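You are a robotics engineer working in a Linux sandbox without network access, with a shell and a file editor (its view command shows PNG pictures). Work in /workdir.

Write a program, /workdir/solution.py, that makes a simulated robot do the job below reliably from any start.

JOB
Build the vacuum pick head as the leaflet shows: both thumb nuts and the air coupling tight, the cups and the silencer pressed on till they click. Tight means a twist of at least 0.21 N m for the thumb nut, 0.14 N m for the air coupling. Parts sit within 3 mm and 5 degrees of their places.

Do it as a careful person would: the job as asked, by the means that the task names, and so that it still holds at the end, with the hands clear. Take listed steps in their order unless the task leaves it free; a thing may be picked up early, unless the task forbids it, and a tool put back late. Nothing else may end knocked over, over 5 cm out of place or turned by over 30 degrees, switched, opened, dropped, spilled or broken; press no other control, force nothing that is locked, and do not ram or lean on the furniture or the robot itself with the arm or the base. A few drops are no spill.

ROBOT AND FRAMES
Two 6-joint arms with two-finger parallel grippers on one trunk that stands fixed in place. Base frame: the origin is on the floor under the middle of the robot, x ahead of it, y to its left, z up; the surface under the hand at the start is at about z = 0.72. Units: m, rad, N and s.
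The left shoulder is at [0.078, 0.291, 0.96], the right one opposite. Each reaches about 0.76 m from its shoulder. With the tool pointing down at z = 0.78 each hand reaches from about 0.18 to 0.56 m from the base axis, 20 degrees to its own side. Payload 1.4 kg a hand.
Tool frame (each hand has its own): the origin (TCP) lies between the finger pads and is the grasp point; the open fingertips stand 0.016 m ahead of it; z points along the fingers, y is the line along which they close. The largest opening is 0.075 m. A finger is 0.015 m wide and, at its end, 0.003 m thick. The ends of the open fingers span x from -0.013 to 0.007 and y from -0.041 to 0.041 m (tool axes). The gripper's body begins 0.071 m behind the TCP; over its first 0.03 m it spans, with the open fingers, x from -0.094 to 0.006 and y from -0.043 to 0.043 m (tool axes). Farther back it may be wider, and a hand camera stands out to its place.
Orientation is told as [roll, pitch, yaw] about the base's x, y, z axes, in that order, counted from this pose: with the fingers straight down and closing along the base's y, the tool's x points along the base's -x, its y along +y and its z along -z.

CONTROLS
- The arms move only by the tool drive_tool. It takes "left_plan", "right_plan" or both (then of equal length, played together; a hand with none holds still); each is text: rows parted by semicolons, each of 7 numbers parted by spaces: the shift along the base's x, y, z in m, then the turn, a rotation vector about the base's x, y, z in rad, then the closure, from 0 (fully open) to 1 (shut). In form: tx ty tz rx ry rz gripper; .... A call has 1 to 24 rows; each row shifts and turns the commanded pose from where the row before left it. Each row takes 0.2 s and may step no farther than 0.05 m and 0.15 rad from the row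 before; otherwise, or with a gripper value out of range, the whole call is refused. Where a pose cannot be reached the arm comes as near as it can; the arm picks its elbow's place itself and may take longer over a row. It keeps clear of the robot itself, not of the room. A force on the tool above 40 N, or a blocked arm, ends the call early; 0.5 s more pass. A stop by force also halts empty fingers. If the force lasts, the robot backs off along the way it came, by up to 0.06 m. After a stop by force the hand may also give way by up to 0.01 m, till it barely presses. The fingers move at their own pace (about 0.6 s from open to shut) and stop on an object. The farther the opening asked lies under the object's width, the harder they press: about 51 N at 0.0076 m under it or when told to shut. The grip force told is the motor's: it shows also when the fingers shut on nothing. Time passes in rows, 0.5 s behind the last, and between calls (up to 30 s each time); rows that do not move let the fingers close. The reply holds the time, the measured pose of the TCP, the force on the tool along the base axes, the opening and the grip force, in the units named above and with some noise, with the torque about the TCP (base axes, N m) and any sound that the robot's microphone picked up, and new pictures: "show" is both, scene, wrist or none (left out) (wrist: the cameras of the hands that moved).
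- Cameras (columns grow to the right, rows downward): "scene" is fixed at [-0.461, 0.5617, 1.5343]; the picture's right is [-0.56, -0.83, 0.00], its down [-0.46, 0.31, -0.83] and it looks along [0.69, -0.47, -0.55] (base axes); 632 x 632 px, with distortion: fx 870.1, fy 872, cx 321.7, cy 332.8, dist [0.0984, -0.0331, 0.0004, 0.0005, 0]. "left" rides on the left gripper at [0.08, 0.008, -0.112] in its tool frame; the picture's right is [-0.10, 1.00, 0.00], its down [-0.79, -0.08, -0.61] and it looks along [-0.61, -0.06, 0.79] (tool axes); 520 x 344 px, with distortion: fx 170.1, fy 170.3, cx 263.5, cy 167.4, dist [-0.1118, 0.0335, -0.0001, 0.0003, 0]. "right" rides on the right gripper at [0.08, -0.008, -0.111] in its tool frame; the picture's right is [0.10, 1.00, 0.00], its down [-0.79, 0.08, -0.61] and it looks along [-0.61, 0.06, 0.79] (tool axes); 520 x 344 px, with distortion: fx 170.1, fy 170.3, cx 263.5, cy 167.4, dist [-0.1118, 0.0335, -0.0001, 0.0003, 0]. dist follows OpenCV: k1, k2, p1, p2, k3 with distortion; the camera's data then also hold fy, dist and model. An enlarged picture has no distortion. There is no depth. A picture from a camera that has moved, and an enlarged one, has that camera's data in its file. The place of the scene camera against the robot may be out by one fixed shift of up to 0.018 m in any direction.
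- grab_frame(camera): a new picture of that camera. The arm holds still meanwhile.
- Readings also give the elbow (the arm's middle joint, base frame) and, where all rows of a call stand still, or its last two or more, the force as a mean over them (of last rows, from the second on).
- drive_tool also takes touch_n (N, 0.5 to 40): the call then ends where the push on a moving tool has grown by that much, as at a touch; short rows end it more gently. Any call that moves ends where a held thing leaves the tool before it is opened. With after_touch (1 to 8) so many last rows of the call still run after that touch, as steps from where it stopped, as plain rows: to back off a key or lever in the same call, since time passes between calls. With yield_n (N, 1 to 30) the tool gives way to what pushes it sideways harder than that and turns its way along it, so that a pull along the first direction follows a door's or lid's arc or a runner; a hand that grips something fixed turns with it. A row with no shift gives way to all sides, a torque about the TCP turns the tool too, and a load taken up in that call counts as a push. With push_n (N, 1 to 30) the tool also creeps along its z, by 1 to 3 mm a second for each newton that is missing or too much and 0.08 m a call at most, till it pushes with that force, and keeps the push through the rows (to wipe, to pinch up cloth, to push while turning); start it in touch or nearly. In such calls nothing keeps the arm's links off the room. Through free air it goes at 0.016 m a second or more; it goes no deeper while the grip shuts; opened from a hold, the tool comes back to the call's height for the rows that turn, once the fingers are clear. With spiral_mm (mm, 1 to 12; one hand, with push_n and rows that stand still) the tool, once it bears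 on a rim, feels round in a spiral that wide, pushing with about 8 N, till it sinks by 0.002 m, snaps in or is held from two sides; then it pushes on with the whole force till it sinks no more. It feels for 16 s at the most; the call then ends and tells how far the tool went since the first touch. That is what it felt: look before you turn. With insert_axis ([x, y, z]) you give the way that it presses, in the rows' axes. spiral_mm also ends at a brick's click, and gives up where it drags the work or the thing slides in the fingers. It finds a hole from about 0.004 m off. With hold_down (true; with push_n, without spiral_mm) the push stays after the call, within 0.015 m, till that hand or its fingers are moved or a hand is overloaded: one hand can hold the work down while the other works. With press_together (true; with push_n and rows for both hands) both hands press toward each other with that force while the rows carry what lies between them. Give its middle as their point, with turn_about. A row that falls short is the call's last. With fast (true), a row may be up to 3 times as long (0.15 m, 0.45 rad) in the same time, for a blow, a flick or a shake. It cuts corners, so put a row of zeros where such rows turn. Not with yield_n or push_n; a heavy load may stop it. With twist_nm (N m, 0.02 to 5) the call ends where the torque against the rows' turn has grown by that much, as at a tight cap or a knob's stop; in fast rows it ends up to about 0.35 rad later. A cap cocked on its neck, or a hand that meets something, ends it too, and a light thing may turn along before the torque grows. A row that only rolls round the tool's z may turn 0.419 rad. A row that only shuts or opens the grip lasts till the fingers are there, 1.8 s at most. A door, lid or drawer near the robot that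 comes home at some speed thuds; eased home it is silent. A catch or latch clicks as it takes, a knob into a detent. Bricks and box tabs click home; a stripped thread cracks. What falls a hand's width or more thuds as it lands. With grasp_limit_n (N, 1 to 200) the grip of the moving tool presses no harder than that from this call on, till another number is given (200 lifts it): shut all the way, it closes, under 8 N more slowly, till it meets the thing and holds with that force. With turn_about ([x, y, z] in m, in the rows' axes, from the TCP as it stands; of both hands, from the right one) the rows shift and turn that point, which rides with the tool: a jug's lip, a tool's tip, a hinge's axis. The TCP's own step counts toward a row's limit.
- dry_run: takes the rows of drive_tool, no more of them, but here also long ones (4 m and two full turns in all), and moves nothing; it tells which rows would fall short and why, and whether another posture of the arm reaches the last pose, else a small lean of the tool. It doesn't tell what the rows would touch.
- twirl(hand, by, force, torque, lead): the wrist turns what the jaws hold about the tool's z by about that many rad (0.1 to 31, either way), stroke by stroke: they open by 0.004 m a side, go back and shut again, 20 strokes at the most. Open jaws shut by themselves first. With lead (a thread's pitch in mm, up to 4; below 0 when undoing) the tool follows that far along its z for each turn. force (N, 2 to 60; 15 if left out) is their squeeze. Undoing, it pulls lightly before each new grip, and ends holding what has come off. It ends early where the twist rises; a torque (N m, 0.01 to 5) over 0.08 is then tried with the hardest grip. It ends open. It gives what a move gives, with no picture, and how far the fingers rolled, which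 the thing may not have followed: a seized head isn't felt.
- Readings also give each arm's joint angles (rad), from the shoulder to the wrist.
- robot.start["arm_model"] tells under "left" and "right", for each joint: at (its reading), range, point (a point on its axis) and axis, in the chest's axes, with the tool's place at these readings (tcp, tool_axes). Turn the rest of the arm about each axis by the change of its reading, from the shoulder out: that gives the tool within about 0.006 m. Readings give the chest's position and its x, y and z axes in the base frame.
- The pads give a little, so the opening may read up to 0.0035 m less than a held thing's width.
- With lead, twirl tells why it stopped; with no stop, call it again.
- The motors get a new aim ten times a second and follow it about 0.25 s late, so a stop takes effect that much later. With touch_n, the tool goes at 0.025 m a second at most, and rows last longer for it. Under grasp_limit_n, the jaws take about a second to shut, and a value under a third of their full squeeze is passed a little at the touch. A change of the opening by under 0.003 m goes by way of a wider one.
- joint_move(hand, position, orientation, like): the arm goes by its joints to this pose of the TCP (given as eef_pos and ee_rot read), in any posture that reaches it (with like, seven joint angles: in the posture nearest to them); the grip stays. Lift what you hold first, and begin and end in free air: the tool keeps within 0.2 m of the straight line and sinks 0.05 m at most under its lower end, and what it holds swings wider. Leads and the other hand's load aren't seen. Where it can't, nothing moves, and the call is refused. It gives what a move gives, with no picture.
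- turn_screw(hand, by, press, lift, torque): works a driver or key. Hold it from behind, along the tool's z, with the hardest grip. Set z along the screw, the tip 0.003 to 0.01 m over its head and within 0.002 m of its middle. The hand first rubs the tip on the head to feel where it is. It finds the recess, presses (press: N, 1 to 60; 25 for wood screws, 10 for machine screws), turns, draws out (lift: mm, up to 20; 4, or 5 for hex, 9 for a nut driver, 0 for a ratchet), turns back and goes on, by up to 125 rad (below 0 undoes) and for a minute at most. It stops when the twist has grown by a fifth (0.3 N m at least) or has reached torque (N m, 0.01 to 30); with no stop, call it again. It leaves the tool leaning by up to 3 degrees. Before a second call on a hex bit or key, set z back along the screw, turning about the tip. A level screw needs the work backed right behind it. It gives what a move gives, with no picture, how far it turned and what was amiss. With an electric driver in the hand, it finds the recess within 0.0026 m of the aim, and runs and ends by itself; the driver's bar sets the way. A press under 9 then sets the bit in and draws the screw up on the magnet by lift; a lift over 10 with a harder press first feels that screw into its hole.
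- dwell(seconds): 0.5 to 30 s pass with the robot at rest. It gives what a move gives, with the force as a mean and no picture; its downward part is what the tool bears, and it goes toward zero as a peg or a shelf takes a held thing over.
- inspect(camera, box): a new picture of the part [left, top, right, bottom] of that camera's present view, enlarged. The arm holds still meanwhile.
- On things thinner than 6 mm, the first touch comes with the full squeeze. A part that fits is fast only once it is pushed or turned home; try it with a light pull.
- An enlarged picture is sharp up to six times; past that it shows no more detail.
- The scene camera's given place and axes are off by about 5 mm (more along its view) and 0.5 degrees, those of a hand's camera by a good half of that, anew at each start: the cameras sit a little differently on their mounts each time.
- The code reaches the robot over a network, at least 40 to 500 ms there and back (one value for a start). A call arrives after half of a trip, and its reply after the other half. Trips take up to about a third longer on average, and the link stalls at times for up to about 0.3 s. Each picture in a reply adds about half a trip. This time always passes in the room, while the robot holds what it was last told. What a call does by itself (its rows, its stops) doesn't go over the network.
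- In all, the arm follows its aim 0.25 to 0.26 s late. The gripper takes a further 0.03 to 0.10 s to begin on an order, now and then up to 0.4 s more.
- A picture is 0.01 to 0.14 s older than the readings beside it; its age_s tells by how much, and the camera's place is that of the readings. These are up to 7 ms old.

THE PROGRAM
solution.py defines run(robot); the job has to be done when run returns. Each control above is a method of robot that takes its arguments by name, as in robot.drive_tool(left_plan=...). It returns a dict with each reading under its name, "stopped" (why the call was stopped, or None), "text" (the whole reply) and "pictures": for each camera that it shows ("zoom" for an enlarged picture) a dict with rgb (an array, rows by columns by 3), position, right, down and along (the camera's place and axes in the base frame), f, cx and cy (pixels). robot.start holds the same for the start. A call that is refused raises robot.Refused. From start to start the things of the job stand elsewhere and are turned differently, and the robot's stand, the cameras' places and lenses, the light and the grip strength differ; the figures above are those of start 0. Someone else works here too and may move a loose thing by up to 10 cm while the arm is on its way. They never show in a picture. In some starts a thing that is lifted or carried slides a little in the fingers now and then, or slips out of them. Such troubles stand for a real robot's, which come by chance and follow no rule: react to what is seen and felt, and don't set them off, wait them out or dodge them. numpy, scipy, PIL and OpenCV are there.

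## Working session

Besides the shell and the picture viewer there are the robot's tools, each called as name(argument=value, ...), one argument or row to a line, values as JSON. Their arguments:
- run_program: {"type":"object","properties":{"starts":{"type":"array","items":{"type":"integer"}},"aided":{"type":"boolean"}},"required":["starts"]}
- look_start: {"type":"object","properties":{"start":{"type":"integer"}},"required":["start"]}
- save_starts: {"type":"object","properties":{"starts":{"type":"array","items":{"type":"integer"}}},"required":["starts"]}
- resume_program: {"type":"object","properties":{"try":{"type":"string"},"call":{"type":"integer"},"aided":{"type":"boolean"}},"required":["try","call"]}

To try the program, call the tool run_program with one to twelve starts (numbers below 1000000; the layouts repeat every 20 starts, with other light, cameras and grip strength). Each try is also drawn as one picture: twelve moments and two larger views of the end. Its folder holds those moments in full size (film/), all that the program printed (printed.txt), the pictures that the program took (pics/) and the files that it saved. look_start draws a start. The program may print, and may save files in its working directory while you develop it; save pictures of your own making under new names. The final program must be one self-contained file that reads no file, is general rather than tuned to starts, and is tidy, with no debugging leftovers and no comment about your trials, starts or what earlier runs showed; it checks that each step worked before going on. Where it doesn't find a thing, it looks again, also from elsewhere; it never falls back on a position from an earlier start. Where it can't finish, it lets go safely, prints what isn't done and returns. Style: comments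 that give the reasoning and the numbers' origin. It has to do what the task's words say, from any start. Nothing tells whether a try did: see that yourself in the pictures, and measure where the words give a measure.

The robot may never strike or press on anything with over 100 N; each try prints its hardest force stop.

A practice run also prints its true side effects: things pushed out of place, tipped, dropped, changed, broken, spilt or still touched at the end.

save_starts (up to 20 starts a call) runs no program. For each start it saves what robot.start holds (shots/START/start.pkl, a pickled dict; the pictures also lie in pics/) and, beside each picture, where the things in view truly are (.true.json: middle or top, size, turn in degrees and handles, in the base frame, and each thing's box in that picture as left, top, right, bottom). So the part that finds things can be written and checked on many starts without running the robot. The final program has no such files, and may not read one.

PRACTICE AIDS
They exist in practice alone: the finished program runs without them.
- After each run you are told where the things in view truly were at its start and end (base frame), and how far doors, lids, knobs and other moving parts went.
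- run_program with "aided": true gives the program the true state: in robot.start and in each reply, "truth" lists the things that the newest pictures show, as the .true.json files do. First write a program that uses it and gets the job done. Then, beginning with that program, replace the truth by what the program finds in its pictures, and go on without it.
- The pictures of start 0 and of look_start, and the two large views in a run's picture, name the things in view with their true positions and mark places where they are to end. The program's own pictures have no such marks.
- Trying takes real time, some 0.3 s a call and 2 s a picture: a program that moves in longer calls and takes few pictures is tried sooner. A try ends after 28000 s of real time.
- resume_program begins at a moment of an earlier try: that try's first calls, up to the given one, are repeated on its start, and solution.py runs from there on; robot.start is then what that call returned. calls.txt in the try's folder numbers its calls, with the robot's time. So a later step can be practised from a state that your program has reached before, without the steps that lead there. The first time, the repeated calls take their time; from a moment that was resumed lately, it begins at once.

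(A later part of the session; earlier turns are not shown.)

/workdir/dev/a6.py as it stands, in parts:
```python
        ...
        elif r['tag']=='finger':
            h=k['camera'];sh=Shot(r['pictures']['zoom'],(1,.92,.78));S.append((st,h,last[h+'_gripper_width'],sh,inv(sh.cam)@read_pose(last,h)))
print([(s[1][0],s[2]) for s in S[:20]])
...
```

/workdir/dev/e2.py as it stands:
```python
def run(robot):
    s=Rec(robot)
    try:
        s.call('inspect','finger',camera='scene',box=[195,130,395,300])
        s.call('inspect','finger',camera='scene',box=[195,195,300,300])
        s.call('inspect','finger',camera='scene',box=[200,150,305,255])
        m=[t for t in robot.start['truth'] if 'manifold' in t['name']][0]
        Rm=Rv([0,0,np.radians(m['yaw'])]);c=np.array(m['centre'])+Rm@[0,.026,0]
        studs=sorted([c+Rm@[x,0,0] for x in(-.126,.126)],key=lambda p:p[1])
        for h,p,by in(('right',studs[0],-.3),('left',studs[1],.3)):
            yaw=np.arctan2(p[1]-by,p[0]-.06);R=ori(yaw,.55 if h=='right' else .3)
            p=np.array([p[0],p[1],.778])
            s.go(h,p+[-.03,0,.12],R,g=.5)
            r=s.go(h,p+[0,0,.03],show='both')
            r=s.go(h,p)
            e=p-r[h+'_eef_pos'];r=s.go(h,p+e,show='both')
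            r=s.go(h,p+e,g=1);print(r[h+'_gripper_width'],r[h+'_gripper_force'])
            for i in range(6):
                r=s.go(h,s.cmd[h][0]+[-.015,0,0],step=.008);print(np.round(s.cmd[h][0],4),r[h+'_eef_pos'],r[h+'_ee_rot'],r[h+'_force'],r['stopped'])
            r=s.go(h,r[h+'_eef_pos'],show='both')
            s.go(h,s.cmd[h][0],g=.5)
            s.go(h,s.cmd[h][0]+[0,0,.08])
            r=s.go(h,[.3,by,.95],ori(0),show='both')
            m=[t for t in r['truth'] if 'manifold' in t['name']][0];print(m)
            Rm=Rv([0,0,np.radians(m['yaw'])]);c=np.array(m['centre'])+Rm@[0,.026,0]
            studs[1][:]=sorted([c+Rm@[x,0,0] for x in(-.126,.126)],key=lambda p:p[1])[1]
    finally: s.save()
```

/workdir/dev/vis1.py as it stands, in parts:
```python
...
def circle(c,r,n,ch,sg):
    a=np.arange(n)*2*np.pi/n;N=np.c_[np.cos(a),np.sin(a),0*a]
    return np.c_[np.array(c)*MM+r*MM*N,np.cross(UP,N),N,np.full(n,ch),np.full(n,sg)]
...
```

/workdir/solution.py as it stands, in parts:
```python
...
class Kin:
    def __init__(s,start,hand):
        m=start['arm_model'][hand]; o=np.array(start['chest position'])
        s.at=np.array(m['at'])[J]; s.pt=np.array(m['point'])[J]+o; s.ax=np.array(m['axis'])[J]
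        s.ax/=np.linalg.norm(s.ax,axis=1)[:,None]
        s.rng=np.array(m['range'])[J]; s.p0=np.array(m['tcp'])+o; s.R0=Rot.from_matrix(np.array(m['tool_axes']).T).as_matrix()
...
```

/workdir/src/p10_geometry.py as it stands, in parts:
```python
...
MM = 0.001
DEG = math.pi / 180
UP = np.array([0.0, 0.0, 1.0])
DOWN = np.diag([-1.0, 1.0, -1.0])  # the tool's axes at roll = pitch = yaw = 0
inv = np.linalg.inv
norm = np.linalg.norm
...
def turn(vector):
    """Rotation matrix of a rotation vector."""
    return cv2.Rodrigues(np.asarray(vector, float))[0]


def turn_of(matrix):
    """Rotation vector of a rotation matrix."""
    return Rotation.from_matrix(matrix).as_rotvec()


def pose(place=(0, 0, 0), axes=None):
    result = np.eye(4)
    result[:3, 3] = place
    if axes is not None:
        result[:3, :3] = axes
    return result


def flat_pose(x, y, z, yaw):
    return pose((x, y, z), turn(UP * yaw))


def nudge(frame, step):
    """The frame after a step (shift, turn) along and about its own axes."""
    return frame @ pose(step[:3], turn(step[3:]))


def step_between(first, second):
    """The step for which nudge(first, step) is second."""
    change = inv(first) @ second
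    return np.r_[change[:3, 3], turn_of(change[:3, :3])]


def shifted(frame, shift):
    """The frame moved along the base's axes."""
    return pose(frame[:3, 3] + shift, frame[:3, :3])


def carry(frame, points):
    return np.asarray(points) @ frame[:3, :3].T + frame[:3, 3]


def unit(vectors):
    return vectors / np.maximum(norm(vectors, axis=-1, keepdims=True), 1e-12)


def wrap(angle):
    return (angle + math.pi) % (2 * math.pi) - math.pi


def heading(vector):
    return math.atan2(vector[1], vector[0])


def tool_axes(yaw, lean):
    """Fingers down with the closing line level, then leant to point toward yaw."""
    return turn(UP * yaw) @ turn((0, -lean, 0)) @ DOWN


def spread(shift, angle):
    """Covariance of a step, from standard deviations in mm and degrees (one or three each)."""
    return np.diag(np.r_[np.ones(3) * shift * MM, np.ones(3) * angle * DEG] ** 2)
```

```bash
cd /workdir && cat > src/p20_arm.py <<'E'
# ---------------------------------------------------------------- the arms

TABLE = 0.72  # the frame that all estimates share is tied to the table at this height
JOINTS = [0, 1, 3, 4, 5, 6]  # the third of the seven readings belongs to no real joint
FULL_OPENING = 75 * MM

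# How the true joints differ from the motors' readings, fitted to pictures of the manifold.
SAG = np.array([0, -2.6, 0.1, -6.5, -7.4, 0]) * DEG  # per metre of the hand's lever about the joint
HAND_WEIGHT_AT = np.array([-44, 0, -130]) * MM
BACKLASH = np.array([2.3, 0, 0, 0, 1.4, 0.65]) * 1e-3  # rad to either side
BACKLASH_TRAVEL = 0.003  # rad that the motor goes from the middle of the play to its end
# How far a joint's command leads it while it slides against its friction (rad).
DRAG = np.array([2.0, 5.5, 4.5, 4.0, 3.0, 3.0]) * 1e-3


class Trouble(Exception):
    """A step that could not be done."""


class Linkage:
    """Kinematics of one arm, as its motors read it."""

    def __init__(self, start, side):
        model = start["arm_model"][side]
        chest = np.array(start["chest position"])
        self.zero = np.array(model["at"])[JOINTS]
        self.points = np.array(model["point"])[JOINTS] + chest
        self.axes = unit(np.array(model["axis"])[JOINTS])
        self.low, self.high = np.array(model["range"])[JOINTS].T
        self.tool = pose(chest + model["tcp"], squared(np.transpose(model["tool_axes"])))
        self.foot = self.points[0]

    def forward(self, joints):
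        """The tool's pose, and the Jacobian of its shift and turn in base axes."""
        frame = np.eye(4)
        axes, points = np.empty((6, 3)), np.empty((6, 3))
        for i, angle in enumerate(joints - self.zero):
            axes[i], points[i] = frame[:3, :3] @ self.axes[i], carry(frame, self.points[i])
            spin = turn(self.axes[i] * angle)
            frame = frame @ pose(self.points[i] - spin @ self.points[i], spin)
        frame = frame @ self.tool
        return frame, np.vstack([np.cross(axes, frame[:3, 3] - points).T, axes.T])

    def inverse(self, target, joints=None):
        """The joint angles for a pose with the elbow up, or None if it is out of reach."""
        if joints is None:
            bearing = heading(target[:3, 3] - 0.2 * target[:3, 2] - self.foot)
            joints = np.array([-bearing, 0.7, 1.4, 0.8, 1.57, wrap(heading(target[:3, 1]) - 90 * DEG - bearing) * -1])
        joints = joints.copy()
        for _ in range(20):
            frame, jacobian = self.forward(joints)
            miss = gap(frame, target)
            if np.abs(miss).max() < 1e-6:
                return joints
            change = jacobian.T @ np.linalg.solve(jacobian @ jacobian.T + 1e-6 * np.eye(6), miss)
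            joints += change * min(1, 0.4 / np.abs(change).max())
            joints[2] = max(joints[2], 0.3)  # the elbow is straight at 0.24 rad
        return None

    def slack(self, joints):
        """How far (rad) the posture is from a joint's stop or from a stretched elbow."""
        return min((joints - self.low).min(), (self.high - joints).min(), (joints[2] - 0.45) / 2)


class Belief:
    """A Kalman filter over what is unknown about both arms and the manifold's place.

    Each arm has 15 numbers: six joint offsets, the shift of its foot, and a small rest of the
    tool's pose that is forgotten as the arm moves. The last three are the manifold's x, y and yaw.
    """

    ARM = np.r_[np.array([1.5, 0.4, 0.6, 2, 3.5, 3]) * DEG, np.array([8, 4, 3]) * MM, [0.5 * MM] * 3, [0.15 * DEG] * 3]
    MANIFOLD = slice(30, 33)

    def __init__(self):
        self.mean = np.zeros(33)
        self.mean[[1, 16]] = -1.1 * DEG  # the shoulder always hangs that much beside its reading
        self.cov = np.diag(np.r_[self.ARM, self.ARM, 1, 1, 1] ** 2)

    def fade(self, part, keep, deviations):
        """Keeps that share of some numbers and makes up the rest with fresh doubt."""
        self.mean[part] *= keep
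        self.cov[part] *= keep
        self.cov[:, part] *= keep
        self.cov[part, part] += np.diag(np.square(deviations)) * (1 - keep ** 2)

    def update(self, effect, expected, step, information):
        """Takes in a fitted pose: effect maps the state to it, expected was its covariance before."""
        shared = self.cov @ effect.T
        self.mean += shared @ np.linalg.solve(expected, step)
        self.cov -= shared @ information @ np.linalg.solve(np.eye(6) + expected @ information, shared.T)
        self.cov = (self.cov + self.cov.T) / 2

    @property
    def manifold(self):
        x, y, yaw = self.mean[self.MANIFOLD]
        return flat_pose(x, y, TABLE + MANIFOLD_HEIGHT, yaw)

    def place_manifold(self, frame, shift, angle):
        """Starts afresh on the manifold's place, with that doubt in mm and degrees."""
        self.fade(self.MANIFOLD, 0, [shift * MM, shift * MM, angle * DEG])
        self.mean[self.MANIFOLD] = frame[0, 3], frame[1, 3], heading(frame[:3, 0])


class Arm:
    """Moves one hand by its true pose, which is the reading corrected by the belief."""

    def __init__(self, robot, side, belief):
        self.robot, self.side, self.belief = robot, side, belief
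        self.sign = 1 if side == "left" else -1
        self.part = slice(0, 15) if side == "left" else slice(15, 30)
        self.linkage = Linkage(robot.start, side)
        self.joints = np.array(robot.start[side + "_joint angles"])[JOINTS]
        self.play = np.zeros(6)  # where each joint is in its backlash, -1 to 1
        self.lead = np.zeros(6)  # by how much the command leads each joint
        self.closure = 0.0
        self.read(robot.start)
        self.command = self.joints.copy()
        self.lens = robot.start["pictures"][side]
        self.eye = inv(self.linkage.forward(self.joints)[0]) @ camera_pose(self.lens)

    def read(self, reply):
        value = lambda name: reply[f"{self.side}_{name}"]
        told = pose(value("eef_pos"), Rotation.from_euler("xyz", value("ee_rot")).as_matrix() @ DOWN)
        # The pose is told with more digits than the joint angles.
        rounded = np.array(value("joint angles"))[JOINTS]
        joints = self.linkage.inverse(told, rounded)
        joints = rounded if joints is None else joints
        moved = joints - self.joints
        self.joints = joints
        self.play = np.clip(self.play + moved / BACKLASH_TRAVEL, -1, 1)
        self.opening = value("gripper_width")
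        self.force = np.array(reply.get(f"{self.side}_mean force", value("force")))
        self.moment = np.array(value("moment"))
        way = np.abs(moved).sum()
        first = self.part.start
        self.belief.fade(slice(first + 9, first + 15), math.exp(-way / 0.6), Belief.ARM[9:])
        self.belief.fade(slice(first, first + 6), 1 - 1e-4 * min(way, 1), Belief.ARM[:6])
        return moved

    def true_pose(self, joints, errors=None, play=0):
        errors = self.belief.mean[self.part] if errors is None else errors
        frame, jacobian = self.linkage.forward(joints)
        lever = jacobian[2] + np.cross(jacobian[3:].T, frame[:3, :3] @ HAND_WEIGHT_AT)[:, 2]
        frame = self.linkage.forward(joints + errors[:6] + SAG * lever - BACKLASH * play)[0]
        return nudge(shifted(frame, errors[6:9]), errors[9:])

    @property
    def pose(self):
        return self.true_pose(self.joints, play=self.play)

    def joints_for(self, target, guess=None):
        """The readings at which the tool truly has this pose, or None."""
        joints = self.linkage.inverse(target, guess) if guess is None else guess
        for _ in range(3):
            if joints is None:
                return None
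            joints = self.linkage.inverse(self.linkage.forward(joints)[0] @ inv(self.true_pose(joints)) @ target, joints)
        return joints

    def reach(self, target):
        joints = self.joints_for(target)
        if joints is None or self.linkage.slack(joints) < -0.06:
            raise Trouble(f"the {self.side} hand cannot reach {target[:3, 3].round(3)}")
        return joints

    def call(self, name, **arguments):
        reply = getattr(self.robot, name)(**arguments)
        LOG(self, name, arguments, reply)  #DBG
        self.stopped = reply["stopped"]
        return reply

    def drive(self, path, opening=None, still=0, **options):
        """Commands the joints along a path, one row to each of its postures."""
        if opening is not None:
            self.closure = float(np.clip(1 - opening / FULL_OPENING, 0, 1))
        path = [self.command] + list(path)
        path += path[-1:] * still
        frames = [self.linkage.forward(joints)[0] for joints in path]
        rows = [" ".join(f"{v:.6f}" for v in (*gap(a, b), self.closure)) for a, b in zip(frames, frames[1:])]
        for first in range(0, len(rows), 24):
            reply = self.call("drive_tool", **{self.side + "_plan": ";".join(rows[first:first + 24])}, **options)
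            before, self.command = self.command, path[min(first + 24, len(rows))]
            moved = self.read(reply)
            self.lead = np.where(np.abs(moved) > 0.003, DRAG * np.sign(moved),
                                 np.clip(self.lead + self.command - before - moved, -DRAG, DRAG))
            if self.stopped:
                self.command = self.joints.copy()
                break
        return reply

    def between(self, first, last, stride):
        """Postures from one to another whose rows keep within the stride and the limit on turns."""
        one, other = self.linkage.forward(first)[0], self.linkage.forward(last)[0]
        count = 1
        while True:
            path = np.linspace(first, last, count + 1)
            frames = [self.linkage.forward(joints)[0] for joints in path]
            steps = np.array([gap(a, b) for a, b in zip(frames, frames[1:])])
            excess = max(norm(steps[:, :3], axis=1).max() / stride, norm(steps[:, 3:], axis=1).max() / 0.135)
            if excess <= 1:
                return list(path[1:])
            count = max(count + 1, int(count * excess))

    def route(self, targets, stride):
        """Postures along straight lines through true poses; the joints share out the turning."""
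        path, joints, place = [], self.joints, self.pose[:3, 3]
        for target in targets:
            leg = self.between(joints, self.reach(target), stride)
            for count, posture in enumerate(leg, 1):
                frame = self.true_pose(posture)
                frame[:3, 3] = place + (target[:3, 3] - place) * count / len(leg)
                straight = self.joints_for(frame, posture)
                if straight is not None and self.linkage.slack(straight) > 0:
                    posture = straight
                path += self.between(joints, posture, stride * 1.1)
                joints = posture
            place = target[:3, 3]
        return path

    def move(self, *targets, stride=0.04, **options):
        """Goes through the poses; the arm comes to rest some millimetres off the last."""
        path = np.array(self.route(targets, stride))
        path += (self.command - self.joints) * np.linspace(1, 0, len(path) + 1)[1:, None]
        return self.drive(path, **options)

    def correct(self, target, stride=0.01, **options):
        """A short step to the pose from where the arm has got to, allowing for friction and backlash."""
        change = np.linalg.solve(self.linkage.forward(self.joints)[1], gap(self.pose, target))
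        if np.abs(change).max() > 0.02:
            change = self.joints_for(target, self.joints) - self.joints_for(self.pose, self.joints)
        way = np.clip(change / 0.002, -1, 1)
        change += np.abs(way) * (np.sign(way) * DRAG - self.lead)
        change += np.abs(way) * (np.sign(way) - self.play) * BACKLASH
        return self.drive(self.between(self.command, self.command + change, stride), **options)

    def settle(self, target, within, tries=4, **options):
        """Corrects till the tool is that near the pose across, and twice that along the vertical."""
        for _ in range(tries):
            miss = gap(self.pose, target)
            if norm(miss[:2]) < within and abs(miss[2]) < 2 * within:
                return
            self.correct(target, still=1, **options)

    def grip(self, opening, **options):
        return self.drive([], opening=opening, still=2, **options)

    def rest(self):
        self.read(self.call("dwell", seconds=0.5))
E
python3 - <<'E'
import re
p='/workdir/src/p10_geometry.py';s=open(p).read()
s=s.replace('''def shifted(frame''','''def gap(first, second):
    """The shift and turn from one pose to another, in the base's axes."""
    return np.r_[second[:3, 3] - first[:3, 3], turn_of(second[:3, :3] @ first[:3, :3].T)]


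def shifted(frame''').replace('''def pose(place''','''def squared(axes):
    """The rotation matrix nearest to axes that were told with few digits."""
    return Rotation.from_matrix(axes).as_matrix()


def pose(place''')
open(p,'w').write(s)
E
cat > src/p30_vision.py <<'E'
# ---------------------------------------------------------------- pictures and edge fitting

# Colours are divided by the table's, which takes out the light and the camera's cast. Each
# channel below is then zero on the table and high on one kind of thing.
LIGHT, METAL, BRASS, RED, BLUE = range(5)
CHANNELS = np.array([[1 / 3, 1 / 3, 1 / 3], [-1, 0, 1], [0, 1, -1], [1, -4 / 3, 1 / 3], [-4 / 3, 0, 1]], np.float32)


def camera_pose(picture):
    return pose(picture["position"], squared(np.c_[picture["right"], picture["down"], picture["along"]]))


def table_tint(rgb):
    """The table's colour with red set to 1: the median of all that is beige in a wide view."""
    colours = rgb.reshape(-1, 3) + 1.0
    red, green, blue = colours.T
    beige = (red > 70) & (red < 250) & (blue > 0.55 * red) & (blue < 0.86 * red) & (green > 0.75 * red) & (green > blue)
    return np.median(colours[beige] / red[beige, None], axis=0)


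class Shot:
    """An enlarged picture. Its mask marks what hides the things that are looked for."""

    def __init__(self, picture, tint):
        self.rgb = picture["rgb"]
        self.focal, self.centre = picture["f"], np.array([picture["cx"], picture["cy"]])
        image = self.rgb.astype(np.float32) / np.float32(tint)
        image /= np.percentile(image.mean(axis=2), 85)
        self.channels = np.moveaxis(cv2.GaussianBlur(image, (0, 0), 0.7) @ CHANNELS.T, 2, 0)
        self.mask = np.zeros(self.rgb.shape[:2], np.uint8)

    def pixels(self, points):
        """Where points of the camera's frame show."""
        return points[..., :2] / np.maximum(points[..., 2:], 0.01) * self.focal + self.centre

    def cover(self, mask, points, margin=3):
        """Marks the convex hull of points of the camera's frame."""
        points = points[points[:, 2] > 0.02]
        if len(points) > 2:
            hull = cv2.convexHull(self.pixels(points).round().astype(np.int32))
            cv2.fillConvexPoly(mask, hull, 1)
            cv2.polylines(mask, [hull], True, 1, 2 * margin)

    def sample(self, channel, pixels):
        """A channel's values at pixels; not a number outside the picture."""
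        channel = np.broadcast_to(channel, pixels.shape[:-1])
        return map_coordinates(self.channels, [channel, pixels[..., 1], pixels[..., 0]], order=1, cval=np.nan)


def edge_points(points, tangents, outward, channel, rise):
    """Rows that describe edges: rise is 1 where the channel rises outward, -1 where it falls, else 0."""
    count = len(points)
    return np.c_[points, np.broadcast_to(tangents, (count, 3)), np.broadcast_to(outward, (count, 3)),
                 np.broadcast_to(channel, count), np.broadcast_to(rise, count)]


def circle_edges(centre, radius, channel, rise, count=24):
    """A level circle, given in mm."""
    angles = np.arange(count) * 2 * math.pi / count
    outward = np.c_[np.cos(angles), np.sin(angles), np.zeros(count)]
    return edge_points((centre + radius * outward) * MM, np.cross(UP, outward), outward, channel, rise)


def line_edges(first, last, outward, channel, rise, pitch=3):
    """A straight edge, given in mm."""
    first, last = np.array(first, float), np.array(last, float)
    count = max(1, int(norm(last - first) / pitch))
    share = (np.arange(count)[:, None] + 0.5) / count
    return edge_points((first + share * (last - first)) * MM, unit(last - first), outward, channel, rise)


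def moved_edges(frame, edges):
    axes = frame[:3, :3].T
    return np.c_[carry(frame, edges[:, :3]), edges[:, 3:6] @ axes, edges[:, 6:9] @ axes, edges[:, 9:]]


def unmasked(shot, frame, edges, mask):
    """The edges that lie in the picture and are not hidden."""
    pixels = shot.pixels(carry(frame, edges[:, :3]))
    return edges[map_coordinates(mask, pixels[:, ::-1].T, order=0, cval=1) == 0]


def edge_normals(shot, frame, edges):
    """The edges' pixels, and their outward normals in the picture."""
    seen = moved_edges(frame, edges)
    pixels = shot.pixels(seen[:, :3])
    along = unit(shot.pixels(seen[:, :3] + 1e-4 * seen[:, 3:6]) - pixels)
    normals = np.c_[along[:, 1], -along[:, 0]]
    outward = shot.pixels(seen[:, :3] + 1e-4 * seen[:, 6:9]) - pixels
    return pixels, normals * np.where((outward * normals).sum(axis=1) < 0, -1, 1)[:, None]


def nearest_steps(shot, edges, pixels, normals, reach):
    """Along each normal, the offset of the best step within reach, and whether there is one."""
    offsets = np.arange(-reach - 1.5, reach + 1.6, 0.5)
    values = shot.sample(edges[:, 9:10], pixels[:, None] + offsets[:, None] * normals[:, None])
    slopes = np.nan_to_num(values[:, 2:] - values[:, :-2])
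    slopes = np.where(edges[:, 10:] == 0, np.abs(slopes), slopes * edges[:, 10:])
    before, here, after = slopes[:, :-2], slopes[:, 1:-1], slopes[:, 2:]
    offsets = offsets[2:-2]
    peaks = np.where((here >= before) & (here >= after), here, 0)
    best = np.arange(len(edges)), (peaks / (1 + (offsets / reach) ** 2)).argmax(axis=1)
    between = 0.25 * (before[best] - after[best]) / np.minimum(before[best] - 2 * here[best] + after[best], -1e-6)
    return offsets[best[1]] + np.clip(between, -0.5, 0.5), peaks[best] > 0.012  # the grain stays below that


class Fit:
    """The pose (in the camera's frame) at which a model's edges lie on the picture's.

    model(frame) gives the edges that show at that pose. The search along the edges' normals
    narrows through the reaches (pixels), and the guess with its covariance counts as a prior.
    """

    def __init__(self, shot, guess, cov, model, reaches, start=None):
        self.frame = guess if start is None else start
        self.information, self.hits, self.share = np.zeros((6, 6)), 0, 0.0
        prior = inv(cov)
        for reach in reaches:
            edges = model(self.frame)
            if len(edges) < 8:
                return
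            pixels, normals = edge_normals(shot, self.frame, edges)
            offsets, found = nearest_steps(shot, edges, pixels, normals, reach)
            targets = pixels + normals * offsets[:, None]
            for _ in range(3):
                points = carry(self.frame, edges[:, :3])
                pixels = shot.pixels(points)
                misses = ((targets - pixels) * normals).sum(axis=1)
                by_shift = np.c_[normals * shot.focal, -((pixels - shot.centre) * normals).sum(axis=1)]
                by_shift = by_shift / np.maximum(points[:, 2:], 0.01) @ self.frame[:3, :3]
                jacobian = np.c_[by_shift, np.cross(edges[:, :3], by_shift)]
                weights = found / (1 + (2.5 * misses / reach) ** 2) ** 2
                information = jacobian.T @ (jacobian * weights[:, None])
                pull = jacobian.T @ (weights * misses) - prior @ step_between(guess, self.frame)
                self.frame = nudge(self.frame, np.linalg.solve(information + prior, pull))
        self.edges, self.good = edges, found & (np.abs(misses) < 1.2)
        self.information, self.hits, self.share = information, int(self.good.sum()), self.good.mean()
        self.cov = inv(information + prior)
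        self.pixels = pixels  #DBG
E
cat > src/p25_shapes.py <<'E'
E
cat > src/p35_models.py <<'E'
# ---------------------------------------------------------------- the things, measured in pictures (mm)

class Turned:
    """A turned part. Its frame stands in the middle of its lower end, with z along its axis.

    profile: (z, radius, channel) from the bottom up; the channel belongs to the stretch below.
    rings: (z, radius, channel, rise) of circles that show from above.
    """

    def __init__(self, name, profile, rings, grip_radius, grip_from):
        self.name = name
        self.heights, self.radii = np.array([row[:2] for row in profile], float).T * MM
        self.channels = [row[2] for row in profile]
        self.length, self.radius = self.heights[-1], self.radii.max()
        self.grip_radius, self.grip_from = grip_radius * MM, grip_from * MM
        self.rings = np.vstack([circle_edges((0, 0, z), r, *look, count=int(8 + 3 * r)) for z, r, *look in rings]
                               or [np.zeros((0, 11))])
        angles = np.arange(12) * math.pi / 6
        self.hull = np.array([(r * math.cos(a), r * math.sin(a), z)
                              for z, r in zip(self.heights, self.radii) for a in angles])

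    def blocked(self, points, eye, both_ways):
        """Whether the lines of sight through these points pass through the part."""
        lengths = np.arange(-40 if both_ways else 1, 40, 0.7) * MM
        line = points[:, None] + lengths[:, None] * unit(eye - points)[:, None]
        room = np.interp(line[..., 2], self.heights, self.radii, left=0, right=0)
        return (np.hypot(line[..., 0], line[..., 1]) < room - 0.15 * MM).any(axis=1)

    def edges(self, eye):
        """The outline and the rings, as seen from a point of the part's own frame."""
        corners = np.c_[np.r_[0, self.radii, 0], np.r_[self.heights[0], self.heights, self.length]]
        runs = np.diff(corners, axis=0)
        faces = unit(np.c_[runs[:, 1], -runs[:, 0]])  # outward normals, as (radial, axial)
        channels = self.channels + self.channels[-1:]
        rows = []
        for i, ((radial, axial), run) in enumerate(zip(faces, runs)):
            # A face turns away from the eye along two lines.
            if radial > 0.05:
                count = max(1, int(norm(run) / MM))
                r, z = (corners[i] + run * (np.arange(count)[:, None] + 0.5) / count).T
                cosine = (r - axial * (eye[2] - z) / radial) / max(norm(eye[:2]), 1e-6)
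                r, z, cosine = (v[np.abs(cosine) < 1] for v in (r, z, cosine))
                for side in (-1, 1):
                    angles = heading(eye) + side * np.arccos(cosine)
                    out = np.c_[np.cos(angles), np.sin(angles), 0 * angles]
                    rows.append((out * r[:, None] + UP * z[:, None], out * radial + UP * axial, channels[i]))
            # A rim is an outline where just one of its two faces is seen.
            if i and runs[i - 1, 0] * run[1] > runs[i - 1, 1] * run[0]:
                r, z = corners[i]
                angles = np.arange(0, 2 * math.pi, MM / r)
                out = np.c_[np.cos(angles), np.sin(angles), 0 * angles]
                points = out * r + UP * z
                below, above = (out * a + UP * b for a, b in faces[i - 1:i + 1])
                facing = [((eye - points) * normal).sum(axis=1, keepdims=True) for normal in (below, above)]
                rim = (facing[0] * facing[1] < 0)[:, 0]
                outward = unit(below * np.abs(facing[1]) + above * np.abs(facing[0]))
                rows.append((points[rim], outward[rim], channels[i if radial > 0.05 else i - 1]))
        outline = np.vstack([edge_points(points, unit(np.cross(outward, eye - points)), outward, abs(channel),
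                                         -1 if channel > 0 else 0) for points, outward, channel in rows
                             if channel is not None])
        rings = self.rings[self.rings[:, 2] < eye[2]]
        return np.vstack([outline[~self.blocked(outline[:, :3], eye, True)],
                          rings[~self.blocked(rings[:, :3] + 0.2 * MM * UP, eye, False)]])


STEM = Turned("stem", [(0, 5, BRASS), (1, 6, BRASS), (3.5, 6, BRASS), (10, 6, None), (18, 6, BRASS), (18, 9, BRASS),
                       (22, 9, BRASS), (22, 6, BRASS), (44, 6, BRASS), (46, 4, BRASS), (46, 3.5, BRASS),
                       (49.5, 3.5, BRASS), (50, 3.8, BRASS), (52, 3.8, BRASS), (54, 2.5, BRASS)],
              [(54, 1.5, LIGHT, 1)], grip_radius=6, grip_from=25)
CUP = Turned("cup", [(0, 7.5, BLUE), (10, 7.5, BLUE), (11, 6.5, BLUE), (13.5, 9, BLUE), (16, 6.5, BLUE),
                     (18.5, 9, BLUE), (20.5, 6.5, BLUE), (24, 10, BLUE)],
             [(20.5, 2, BLUE, 1)], grip_radius=9, grip_from=4)
NUT = Turned("nut", [(0, 9.5, None), (3.5, 9.5, None), (3.5, 14, LIGHT), (15, 14, LIGHT)],
             [(15, 4.4, LIGHT, 1)], grip_radius=14, grip_from=4)
COUPLING = Turned("coupling", [(0, 6, None), (12, 6, None), (12, 13, LIGHT), (27.5, 13, LIGHT), (27.5, 8.6, BLUE),
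                               (41, 8.6, BLUE), (41, 9, BLUE), (45, 9, BLUE)],
                  [(45, 4, BLUE, 1)], grip_radius=13, grip_from=16)
SILENCER = Turned("silencer", [(0, 4.2, None), (12, 4.2, None), (12, 8.5, None), (17, 8.5, None), (17, 8, LIGHT),
                               (48.5, 8, LIGHT), (49.5, 7, LIGHT)],
                  [], grip_radius=8, grip_from=22)

# The manifold's frame lies in the middle of its bar's top face, x along the bar, the block at -y.
MANIFOLD_HEIGHT = 34 * MM
HOLES = [-80, -48, -16, 16, 48, 80]
STUDS = [-126, 126]
AIR_IN, EXHAUST = (-32, -52), (32, -52)
MANIFOLD_OUTLINE = [(142, 20), (-142, 20), (-142, -20), (-54, -20), (-54, -72), (54, -72), (54, -20), (142, -20)]


def outline_edges(corners, channel, rise):
    corners = [np.r_[corner, 0.0] for corner in corners]
    return np.vstack([line_edges(a, b, np.cross(unit(b - a), UP), channel, rise)
                      for a, b in zip(corners, corners[1:] + corners[:1])])


MANIFOLD_EDGES = np.vstack([circle_edges((x, 0, 0), 6.4, LIGHT, 1) for x in HOLES] + [
    circle_edges((*AIR_IN, 0), 6.4, LIGHT, 1), circle_edges((*EXHAUST, 0), 4.43, LIGHT, 1, 18),
    circle_edges((*AIR_IN, 0.2), 16.05, BLUE, -1, 32), circle_edges((*AIR_IN, 0.2), 13.86, BLUE, 1, 32),
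    outline_edges(MANIFOLD_OUTLINE, METAL, -1)])

# A finger's outline as its camera sees it: x, the distance outward from the pad, and z of the tool.
FINGER = np.array([(-44, 2.1, -26), (-21, 0.3, -1.5), (-5.3, 0, 15.1), (5.7, 0.1, 15.4), (6.1, 2.7, 15.5),
                   (6, 5.5, 0.4), (5.9, 7.8, -12), (5.8, 18.8, -38.2)])
FINGER_ROOT = np.array([(6, 0, -70), (6, 36, -70), (-90, 0, -70), (-90, 30, -70)])


def finger_points(points, opening, side):
    """Points of one finger in the tool's frame, in mm."""
    return (points + (0, opening / MM / 2, 0)) * (1, side, 1)


def finger_edges(opening):
    rows = []
    for side in (-1, 1):
        corners = finger_points(FINGER, opening, side)
        outward = [(0, -side, 0)] * 3 + [(0, 0, 1)] + [(0, side, 0)] * 3
        rows += [line_edges(a, b, out, LIGHT, 1, pitch=1) for a, b, out in zip(corners, corners[1:], outward)]
    return np.vstack(rows)
E
cat > src/p40_eyes.py <<'E'
# ---------------------------------------------------------------- looking

class Hand(Arm):
    """An arm with its camera."""

    def __init__(self, robot, side, belief):
        super().__init__(robot, side, belief)
        self.tint = table_tint(self.lens["rgb"])
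        self.held = None

    def box_round(self, points, smallest):
        """The part of the wide view that holds these points of the tool's frame."""
        lens = self.lens
        rays = carry(inv(self.eye), points)
        rays = rays[:, :2] / np.maximum(rays[:, 2:], 0.02)
        spot = np.minimum((rays ** 2).sum(axis=1, keepdims=True), 3)
        pixels = rays * (1 + lens["dist"][0] * spot + lens["dist"][1] * spot ** 2) * lens["f"] + (lens["cx"], lens["cy"])
        whole = np.array(lens["rgb"].shape[1::-1])
        pixels = np.clip(pixels, 0, whole)
        size = whole * np.clip((np.ptp(pixels, axis=0) / whole).max(), smallest, 1)
        corner = np.clip((pixels.min(axis=0) + pixels.max(axis=0) - size) / 2, 0, whole - size)
        return [int(v) for v in (*corner, *(corner + size))]

    def look(self, points, margin=0.0, zoom=6):
        """A picture of these points of the room, enlarged as far as they and the zoom allow."""
        points = np.reshape(points, (-1, 1, 3)) + margin * np.vstack([np.eye(3), -np.eye(3)])
        box = self.box_round(carry(inv(self.pose), points.reshape(-1, 3)), 1 / zoom)
        shot = Shot(self.call("inspect", camera=self.side, box=box)["pictures"]["zoom"], self.tint)
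        for side in (-1, 1):
            for corners in (np.vstack([FINGER[:7], FINGER_ROOT[[0, 2]]]), np.vstack([FINGER[6:], FINGER_ROOT])):
                shot.cover(shot.mask, carry(inv(self.eye), finger_points(corners, self.opening, side) * MM))
        body = [(x, y, z) for x in (-94, 8) for y in (-50, 50) for z in (-130, -64)]
        shot.cover(shot.mask, carry(inv(self.eye), np.array(body) * MM))
        return shot

    @property
    def camera(self):
        return self.pose @ self.eye

    def calibrate_eye(self, stations):
        """Finds the camera's true place on the hand from the outline of the dark fingers.

        Of pictures from several stations the brightest is kept at each pixel, so that nothing
        dark behind the fingers remains.
        """
        box = self.box_round(np.array([(0, -34, 25), (0, 34, 25), (6, -34, -30), (6, 34, -30)]) * MM, 0.3)
        pictures = []
        for station in stations:
            self.move(station, opening=34 * MM, still=2)
            pictures.append(self.call("inspect", camera=self.side, box=box)["pictures"]["zoom"])
        shot = Shot({**pictures[0], "rgb": np.max([picture["rgb"] for picture in pictures], axis=0)}, self.tint)
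        edges = finger_edges(self.opening)
        model = lambda frame: unmasked(shot, frame, edges, shot.mask)
        fit = Fit(shot, inv(self.eye), spread(3, 0.3), model, (24, 16, 10, 6, 4, 3, 2, 2))
        SHOW("eye", shot, [fit], step_between(inv(self.eye), fit.frame) * 1e3)  #DBG
        if fit.share < 0.5:
            raise Trouble(f"the {self.side} camera does not show its fingers")
        self.eye = inv(fit.frame)

    def sensitivity(self, thing):
        """How the pose of a thing in the camera's frame depends on the arm's unknowns."""
        errors = self.belief.mean[self.part]
        seen = inv(self.camera) @ thing
        effect = np.zeros((6, len(self.belief.mean)))
        for i, change in enumerate(np.eye(15) * 1e-5):
            camera = self.true_pose(self.joints, errors + change, self.play) @ self.eye
            effect[:, self.part.start + i] = step_between(seen, inv(camera) @ thing) / 1e-5
        return effect

    def track_manifold(self, shot, model, reaches, start=None):
        """Fits the manifold in a picture; the result is for take_in."""
        manifold = self.belief.manifold
        effect = self.sensitivity(manifold)
        effect[:2, 30:32] = manifold[:2, :2].T
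        effect[5, 32] = 1
        expected = effect @ self.belief.cov @ effect.T + spread(0.2, 0.1)
        guess = inv(self.camera) @ manifold
        fit = Fit(shot, guess, expected, model, reaches, start)
        fit.evidence = effect, expected, step_between(guess, fit.frame), fit.information
        return fit
E
cat > dev/dbg.py <<'E'
import pickle as _pk, os as _os, time as _time
np.set_printoptions(suppress=True, precision=2, linewidth=200)
_LOG = []; _N = [0]; _SHOTS = []; _TRUTH = [None]
def LOG(arm, name, arguments, reply):
    r = {k: v for k, v in reply.items() if k != 'pictures'}
    if reply.get('truth'): _TRUTH[0] = reply['truth']
    _LOG.append(dict(side=arm.side, name=name, args=arguments, reply=r, q=arm.joints.copy(), cmd=arm.command.copy(), mean=arm.belief.mean.copy()))
    t = [l for l in reply['text'].split('\n') if not l.startswith(('clock', 'left', 'right', 'chest', 'truth'))]
    if name != 'inspect' and (reply['stopped'] or t): print('   [%d] %s stopped=%s %s' % (len(_LOG), arm.side, reply['stopped'], ' | '.join(t)[:300]))
def SAY(*a): print('[%d]' % len(_LOG), *[round(float(x), 2) if isinstance(x, (float, np.floating)) else x for x in a])
def SHOW(tag, shot, fits=(), *a):
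    im = cv2.resize(shot.rgb, None, fx=2, fy=2, interpolation=cv2.INTER_CUBIC)
    c = cv2.findContours(shot.mask, cv2.RETR_LIST, cv2.CHAIN_APPROX_NONE)[0]
    cv2.drawContours(im, [x * 2 for x in c], -1, (255, 255, 0), 1)
    for f in fits:
        if hasattr(f, 'pixels'):
            for q, g in zip(f.pixels, f.good): cv2.circle(im, tuple(int(round(x)) for x in (q + .5) * 2 - .5), 1, (0, 255, 0) if g else (255, 0, 255), -1)
    name = 'v%04d_%s' % (len(_LOG), tag); cv2.putText(im, name, (5, 22), 0, .8, (255, 255, 255), 2)
    cv2.imwrite(name + '.jpg', im[..., ::-1], [cv2.IMWRITE_JPEG_QUALITY, 88])
    SAY(tag, ' '.join('%d/%.2f' % (f.hits, f.share) for f in fits), *a)
def KEEP(tag, **k): _SHOTS.append(dict(tag=tag, n=len(_LOG), **k))
def SAVE():
    _pk.dump(_LOG, open('log.pkl', 'wb'))
    if _SHOTS: _pk.dump(_SHOTS, open('kept.pkl', 'wb'))
E
cat > build.py <<'E'
"""build.py [extra files] : development build; build.py final : the tidy file"""
import sys,glob,re
final=sys.argv[1:]==['final']
parts=[open(f).read().strip('\n') for f in sorted(glob.glob('/workdir/src/p*.py'))]
parts=[p for p in parts if p]
if not final: parts[1:1]=[open('/workdir/dev/dbg.py').read()];parts+=[open(f).read() for f in sys.argv[1:]]
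s='\n\n\n'.join(parts)+'\n'
if final: s=''.join(l for l in s.splitlines(True) if '#DBG' not in l)
open('/workdir/solution.py','w').write(s);compile(s,'solution.py','exec');print(len(s.splitlines()),'lines')
E
rm src/p25_shapes.py dev/cal.pkl dev/fing.pkl; python3 build.py
```

```text
710 lines
```

```bash
cd /workdir && python3 - <<'E'
p='/workdir/src/p20_arm.py';s=open(p).read()
s=s.replace("wrap(heading(target[:3, 1]) - 90 * DEG - bearing) * -1])","wrap(heading(target[:3, 1]) - 90 * DEG - bearing)])")
open(p,'w').write(s)
p='/workdir/src/p35_models.py';s=open(p).read()
s=s.replace("outward, abs(channel),\n                                         -1 if channel > 0 else 0)","outward, channel,\n                                         0 if channel == LIGHT else -1)")
open(p,'w').write(s)
p='/workdir/src/p30_vision.py';s=open(p).read()
s+='''

def search_plane(shot, plane, edges, span, yaws, cell):
    """The level pose, near that of the plane, where a flat model's edges agree best with the picture.

    The picture is redrawn as seen from straight above, so that a shift is a plain correlation.
    Returns the mean agreement (up to 1) and the pose in the camera's frame.
    """
    half = int(norm(edges[:, :2], axis=1).max() / cell) + 2
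    grid = np.arange(-half - int(span / cell), half + int(span / cell) + 1) * cell
    x, y = np.meshgrid(grid, grid)
    source = shot.pixels(carry(plane, np.stack([x, y, 0 * x], axis=-1))).astype(np.float32)
    redraw = lambda image: cv2.remap(image, source, None, cv2.INTER_LINEAR)
    valid = cv2.erode(redraw(1 - shot.mask), np.ones((5, 5)))
    slopes = {}
    for channel in np.unique(edges[:, 9]).astype(int):
        above = cv2.GaussianBlur(redraw(shot.channels[channel]), (0, 0), 1.3)
        slope = np.dstack([cv2.Sobel(above, -1, 1, 0), cv2.Sobel(above, -1, 0, 1)]) / 8
        strong = 0.04 if channel == LIGHT else 0.02  # slopes beyond this count all the same
        slopes[channel] = slope * (valid / (norm(slope, axis=2) + strong))[..., None]
    best = -1, None
    for yaw in yaws:
        turned = moved_edges(flat_pose(0, 0, 0, yaw), edges)
        columns, rows = (turned[:, :2] / cell).round().astype(int).T + half
        agreement = 0
        for channel, slope in slopes.items():
            template = np.zeros((2 * half + 1, 2 * half + 1, 2), np.float32)
            np.add.at(template, (rows, columns), turned[:, 6:8] * turned[:, 10:] * (turned[:, 9:10] == channel))
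            agreement += cv2.matchTemplate(slope.astype(np.float32), template, cv2.TM_CCORR)
        _, value, _, (column, row) = cv2.minMaxLoc(agreement)
        if value / len(edges) > best[0]:
            best = value / len(edges), plane @ flat_pose(grid[column + half], grid[row + half], 0, yaw)
    return best
'''
open(p,'w').write(s)
E
cat > dev/common.py <<'E'
def truth(robot_or_list, name):
    L = robot_or_list if isinstance(robot_or_list, list) else robot_or_list.start['truth']
    return [t for t in L if name in t['name']]
def bearing(hand, p): return heading(np.asarray(p)[:2] - hand.linkage.foot[:2])
def view_pose(p, yaw, lean, height=0.10, back=0.02):
    R = tool_axes(yaw, lean); return pose(p - R @ (back, 0, height), R)
def park(hand): hand.move(pose((0.22, 0.40 * hand.sign, 0.95), tool_axes(0, 0)))
def man_model(shot): return lambda f: unmasked(shot, f, MANIFOLD_EDGES, shot.mask)
def see_manifold(hand, span=0., zoom=4):
    M = hand.belief.manifold
    shot = hand.look(carry(M, np.array([(-142,20,0),(142,20,0),(-54,-72,0),(54,-72,0)])*MM), 0.01 + span, zoom)
    start = None
    if span:
        sc, start = search_plane(shot, inv(hand.camera) @ M, MANIFOLD_EDGES, span, np.arange(-9, 10, 3) * DEG, 0.0015)
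    fit = hand.track_manifold(shot, man_model(shot), (8, 5, 3, 2, 2), start)
    SHOW('man', shot, [fit], fit.evidence[2] * 1e3)
    if fit.share > .5: hand.belief.update(*fit.evidence)
    return fit
def setup(robot):
    B = Belief(); L, R = Hand(robot, 'left', B), Hand(robot, 'right', B)
    for h in (L, R): park(h)
    for k, h in enumerate((R, L)):
        h.calibrate_eye([pose((0.27, 0.30 * h.sign, 0.97), tool_axes(-0.2 * h.sign, 0)), pose((0.33, 0.22 * h.sign, 0.98), tool_axes(-0.5 * h.sign, .1)),pose((0.39, 0.12 * h.sign, 0.99), tool_axes(-0.2 * h.sign, 20 * DEG))])
        h.grip(FULL_OPENING)
        if k == 0:
            P = flat_pose(.5, 0, TABLE + MANIFOLD_HEIGHT, 0)
            shot = h.look(carry(P, [(-.16,-.25,0),(-.16,.25,0),(.18,-.25,0),(.18,.25,0)]))
            sc, F = search_plane(shot, inv(h.camera) @ P, MANIFOLD_EDGES, 0.17, np.arange(0, 360, 5) * DEG, 0.0025)
            B.place_manifold(h.camera @ F, 50, 10); SAY('search', sc, B.mean[30:])
        see_manifold(h, .04); see_manifold(h)
        for dx, yaw, lean, ht in ((-.07, 0, 15, .12), (-.07, 50, 10, .10), (0, -45, 25, .10), (.05, 10, 35, .10)):
            M = B.manifold; p = M[:3, 3] + M[:3, 0] * np.sign(M[1, 0]) * -h.sign * dx
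            for extra in (0, 10, 20, 30):
                T = view_pose(p, bearing(h, p) + yaw * DEG * h.sign, (lean + extra) * DEG, ht); q = h.joints_for(T)
                if q is not None and h.linkage.slack(q) > .05: break
            else: continue
            h.move(T); h.rest(); see_manifold(h, .015)
        SAY(h.side, B.mean[h.part][:6] / DEG, np.sqrt(np.diag(B.cov)[h.part][:6]) / DEG, B.mean[h.part][6:9] * 1e3, B.mean[30:] * (1e3, 1e3, 1 / DEG))
        h.move(shifted(h.pose, .05 * UP)); park(h)
    return B, L, R
PAD = np.array([-1, 0, 7]) * MM
def grip_pose(shape, foot, yaw, lean):
    R = tool_axes(yaw, lean)
    drop = -((np.array([(-5.3, 0, 15.3), (6, 0, 15.5)]) * MM - PAD) @ R[2]).min()
    return pose(foot + UP * (shape.grip_from + drop) - R @ PAD, R)
def part_model(shot, shape, mask=None):
    return lambda f: unmasked(shot, f, shape.edges(inv(f)[:3, 3]), shot.mask if mask is None else mask)
def see_part(hand, shape, frame, cov, reaches=(12, 8, 5, 3, 2, 2), tag='part', zoom=6):
    shot = hand.look(carry(frame, shape.hull), 0.008, zoom)
    g = inv(hand.camera) @ frame
    fit = Fit(shot, g, cov, part_model(shot, shape), reaches)
    SHOW(tag + '_' + shape.name, shot, [fit], step_between(g, fit.frame) * np.r_[[1e3] * 3, [1 / DEG] * 3])
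    KEEP(tag, shape=shape.name, rgb=shot.rgb, f=shot.focal, c=shot.centre, mask=shot.mask, tint=hand.tint, frame=fit.frame, guess=g, camera=hand.camera)
    return hand.camera @ fit.frame, fit
def pick(hand, shape, foot, yaw, lean):
    F = pose(foot); G = grip_pose(shape, foot, yaw, lean); lift = shape.length - shape.grip_from + .012
    hand.move(shifted(G, UP * (lift + .03)), shifted(G, UP * lift), opening=2 * shape.radius + .016); hand.rest()
    F, fit = see_part(hand, shape, F, spread((4, 4, .8), (.5, .5, .1)), (24, 16, 12, 8, 5, 3, 2, 2), zoom=4)
    F, fit = see_part(hand, shape, pose((*F[:2, 3], foot[2])), spread((2, 2, .8), (.5, .5, .1)))
    G = grip_pose(shape, F[:3, 3], yaw, lean)
    hand.correct(shifted(G, UP * (lift - .008))); hand.correct(shifted(G, UP * .006), stride=.015); hand.correct(G, still=1); SAY('at grip', gap(hand.pose, G) * 1e3)
    hand.settle(G, .0007); SAY('settled', gap(hand.pose, G) * 1e3)
    r = hand.grip(0); SAY('gripped', hand.opening * 1e3, r[hand.side + '_gripper_force'], gap(hand.pose, G) * 1e3)
    H = inv(hand.pose) @ F; H[1, 3] = 0
    hand.correct(shifted(hand.pose, UP * .025), stride=.008); SAY('force', hand.force)
    hand.move(shifted(hand.pose, UP * .045)); hand.rest()
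    F, fit = see_part(hand, shape, hand.pose @ H, spread(1, 1), tag='held')
    return inv(hand.pose) @ F
E
cat > dev/e4.py <<'E'
def run(robot):
    try:
        B, L, R = setup(robot)
        SAY(truth(robot, 'manifold'))
        t = sorted(truth(robot, 'stem'), key=lambda t: t['centre'][0])[0]
        foot = np.r_[t['centre'][:2], .732]
        H = pick(L, STEM, foot, 0, 0)
        SAY('H', H[:3, 3] * 1e3, H[:3, 2])
    finally: SAVE()
E
python3 build.py dev/common.py dev/e4.py
```

```text
826 lines
```

run_program(
  starts=[0],
  aided=true,
)

```text
start 0: the program ran to its end; ended at 78 s after 61 calls; force stops 0; side effects: stem is still touched; picture: runs/007_start0/film.png
truly, at the start (base frame, m): vacuum manifold middle [0.42, -0.013, 0.749], turned -92.0 degrees; brass stem middle [0.325, 0.308, 0.759], turned -103.0 degrees; brass stem middle [0.314, 0.259, 0.759], turned -103.0 degrees; brass stem middle [0.392, 0.293, 0.759], turned 161.0 degrees; brass stem middle [0.362, 0.248, 0.759], turned -103.0 degrees; brass stem middle [0.433, 0.273, 0.759], turned 150.0 degrees; brass stem middle [0.411, 0.236, 0.759], turned -103.0 degrees; keeper plate middle [0.294, -0.051, 0.74], turned -95.0 degrees; suction cup middle [0.377, -0.239, 0.744], turned -90.0 degrees; suction cup middle [0.377, -0.289, 0.744], turned -90.0 degrees; suction cup middle [0.427, -0.239, 0.744], turned -90.0 degrees; suction cup middle [0.427, -0.289, 0.744], turned -90.0 degrees; suction cup middle [0.477, -0.239, 0.744], turned -90.0 degrees; suction cup middle [0.47, -0.28, 0.744], turned -123.0 degrees; thumb nut middle [0.527, -0.239, 0.739], turned -90.0 degrees; thumb nut middle [0.527, -0.289, 0.739], turned -90.0 degrees
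truly, at the end (base frame, m): vacuum manifold middle [0.42, -0.013, 0.749], turned -92.0 degrees; brass stem middle [0.325, 0.308, 0.759], turned -103.0 degrees; brass stem middle [0.312, 0.26, 0.825], turned -104.0 degrees; brass stem middle [0.392, 0.293, 0.759], turned 161.0 degrees; brass stem middle [0.362, 0.248, 0.759], turned -103.0 degrees; brass stem middle [0.433, 0.273, 0.759], turned 150.0 degrees; brass stem middle [0.411, 0.236, 0.759], turned -103.0 degrees; keeper plate middle [0.294, -0.051, 0.74], turned -95.0 degrees; suction cup middle [0.377, -0.239, 0.744], turned -90.0 degrees; suction cup middle [0.377, -0.289, 0.744], turned -90.0 degrees; suction cup middle [0.427, -0.239, 0.744], turned -90.0 degrees; suction cup middle [0.427, -0.289, 0.744], turned -90.0 degrees; suction cup middle [0.477, -0.239, 0.744], turned -90.0 degrees; suction cup middle [0.47, -0.28, 0.744], turned -123.0 degrees; thumb nut middle [0.527, -0.239, 0.739], turned -90.0 degrees; thumb nut middle [0.527, -0.289, 0.739], turned -90.0 degrees
[8] eye 239/1.00 [ 2.71  0.39 -1.57 -3.73 -0.6   3.28]
[10] search 0.65 [ 0.45 -0.02 -1.57]
[11] man 496/1.00 [ -2.07   0.12   0.01  27.94 -39.88  -0.16]
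[12] man 488/1.00 [-0.03  0.06  0.38 -0.38  0.31  0.12]
[15] man 495/0.99 [-0.58 -0.13 -0.81 -0.68 -0.23 -0.2 ]
[18] man 486/0.99 [-0.57 -1.17 -0.31 -2.3  -0.04  1.56]
[21] man 455/1.00 [-0.4   1.35  0.5   2.99  3.72 -1.63]
[24] man 446/0.99 [-0.32 -1.01  0.79 -0.21  1.56 -4.12]
[24] right [ 0.39 -1.25  0.37  0.25 -2.31  1.75] [0.75 0.24 0.34 0.31 0.14 0.24] [ 0.32 -0.13 -1.19] [437.68  -2.7  -90.55]
[32] eye 239/1.00 [-2.09  1.11  3.52 -1.96 -1.76  1.81]
[34] man 496/1.00 [ 10.13  -4.15  -1.93 -29.85  -2.07 -60.64]
[35] man 492/1.00 [-0.11  0.6   0.14 -0.52  0.02  0.36]
[38] man 496/1.00 [ 1.13  0.73 -0.13 -1.19 -2.76 -1.93]
[41] man 490/0.99 [ 0.95 -0.07 -0.46  0.07 -4.23 -1.22]
[44] man 460/1.00 [ 0.79  1.42  0.58  3.5  -3.1   0.34]
[47] man 459/0.98 [ 0.01 -0.45  0.96 -2.46 -1.6   3.13]
[47] left [-0.14 -1.17  0.28 -1.33  1.79  1.99] [0.52 0.22 0.35 0.33 0.13 0.22] [-5.5   0.59  0.55] [447.47  -8.95 -91.46]
[49] [{'name': 'vacuum manifold', 'centre': [0.42, -0.013, 0.749], 'size': [0.284, 0.092, 0.058], 'yaw': -92.0, 'tilt': 0, 'foot_top_z': [0.72, 0.778]}]
[52] part_stem 86/0.77 [ 0.07  5.12 -0.29  0.3  -0.86  0.  ]
[53] part_stem 82/0.73 [ 0.09  0.07 -0.12  0.36 -0.94  0.  ]
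[56] at grip [-0.27 -0.17 -0.22 -0.24  2.01  0.44]
[56] settled [-0.27 -0.17 -0.22 -0.24  2.01  0.44]
[57] gripped 10.4 50.6 [ 0.47 -0.12 -0.01  1.2   0.97  5.39]
[58] force [ 4.7 -0.8 -3.5]
[61] held_stem 35/0.57 [-1.16 -0.16 -0.05 -0.53  1.47 -0.  ]
[61] H [-0.27 -0.16 40.58] [-0.01  0.   -1.  ]
```

```bash
cd /workdir && cat > mont.py <<'E'
"""mont.py cols width files... -> view/o.jpg"""
import sys,cv2,numpy as np
c,w=int(sys.argv[1]),int(sys.argv[2]);I=[cv2.imread(f) for f in sys.argv[3:]]
h=int(w*I[0].shape[0]/I[0].shape[1]);I=[cv2.resize(i,(w,h),interpolation=cv2.INTER_AREA) for i in I]
I+=[0*I[0]]*(-len(I)%c)
cv2.imwrite('/workdir/view/o.jpg',np.vstack([np.hstack(I[i:i+c]) for i in range(0,len(I),c)]),[1,90])
E
cd runs/007_start0; ls; python3 ../../mont.py 2 780 v0008* v0018* v0053* v0061*
```

```text
calls.txt
film
film.png
kept.pkl
log.pkl
pics
printed.txt
solution.py
v0008_eye.jpg
v0011_man.jpg
v0012_man.jpg
v0015_man.jpg
v0018_man.jpg
v0021_man.jpg
v0024_man.jpg
v0032_eye.jpg
v0034_man.jpg
v0035_man.jpg
v0038_man.jpg
v0041_man.jpg
v0044_man.jpg
v0047_man.jpg
v0052_part_stem.jpg
v0053_part_stem.jpg
v0061_held_stem.jpg
```

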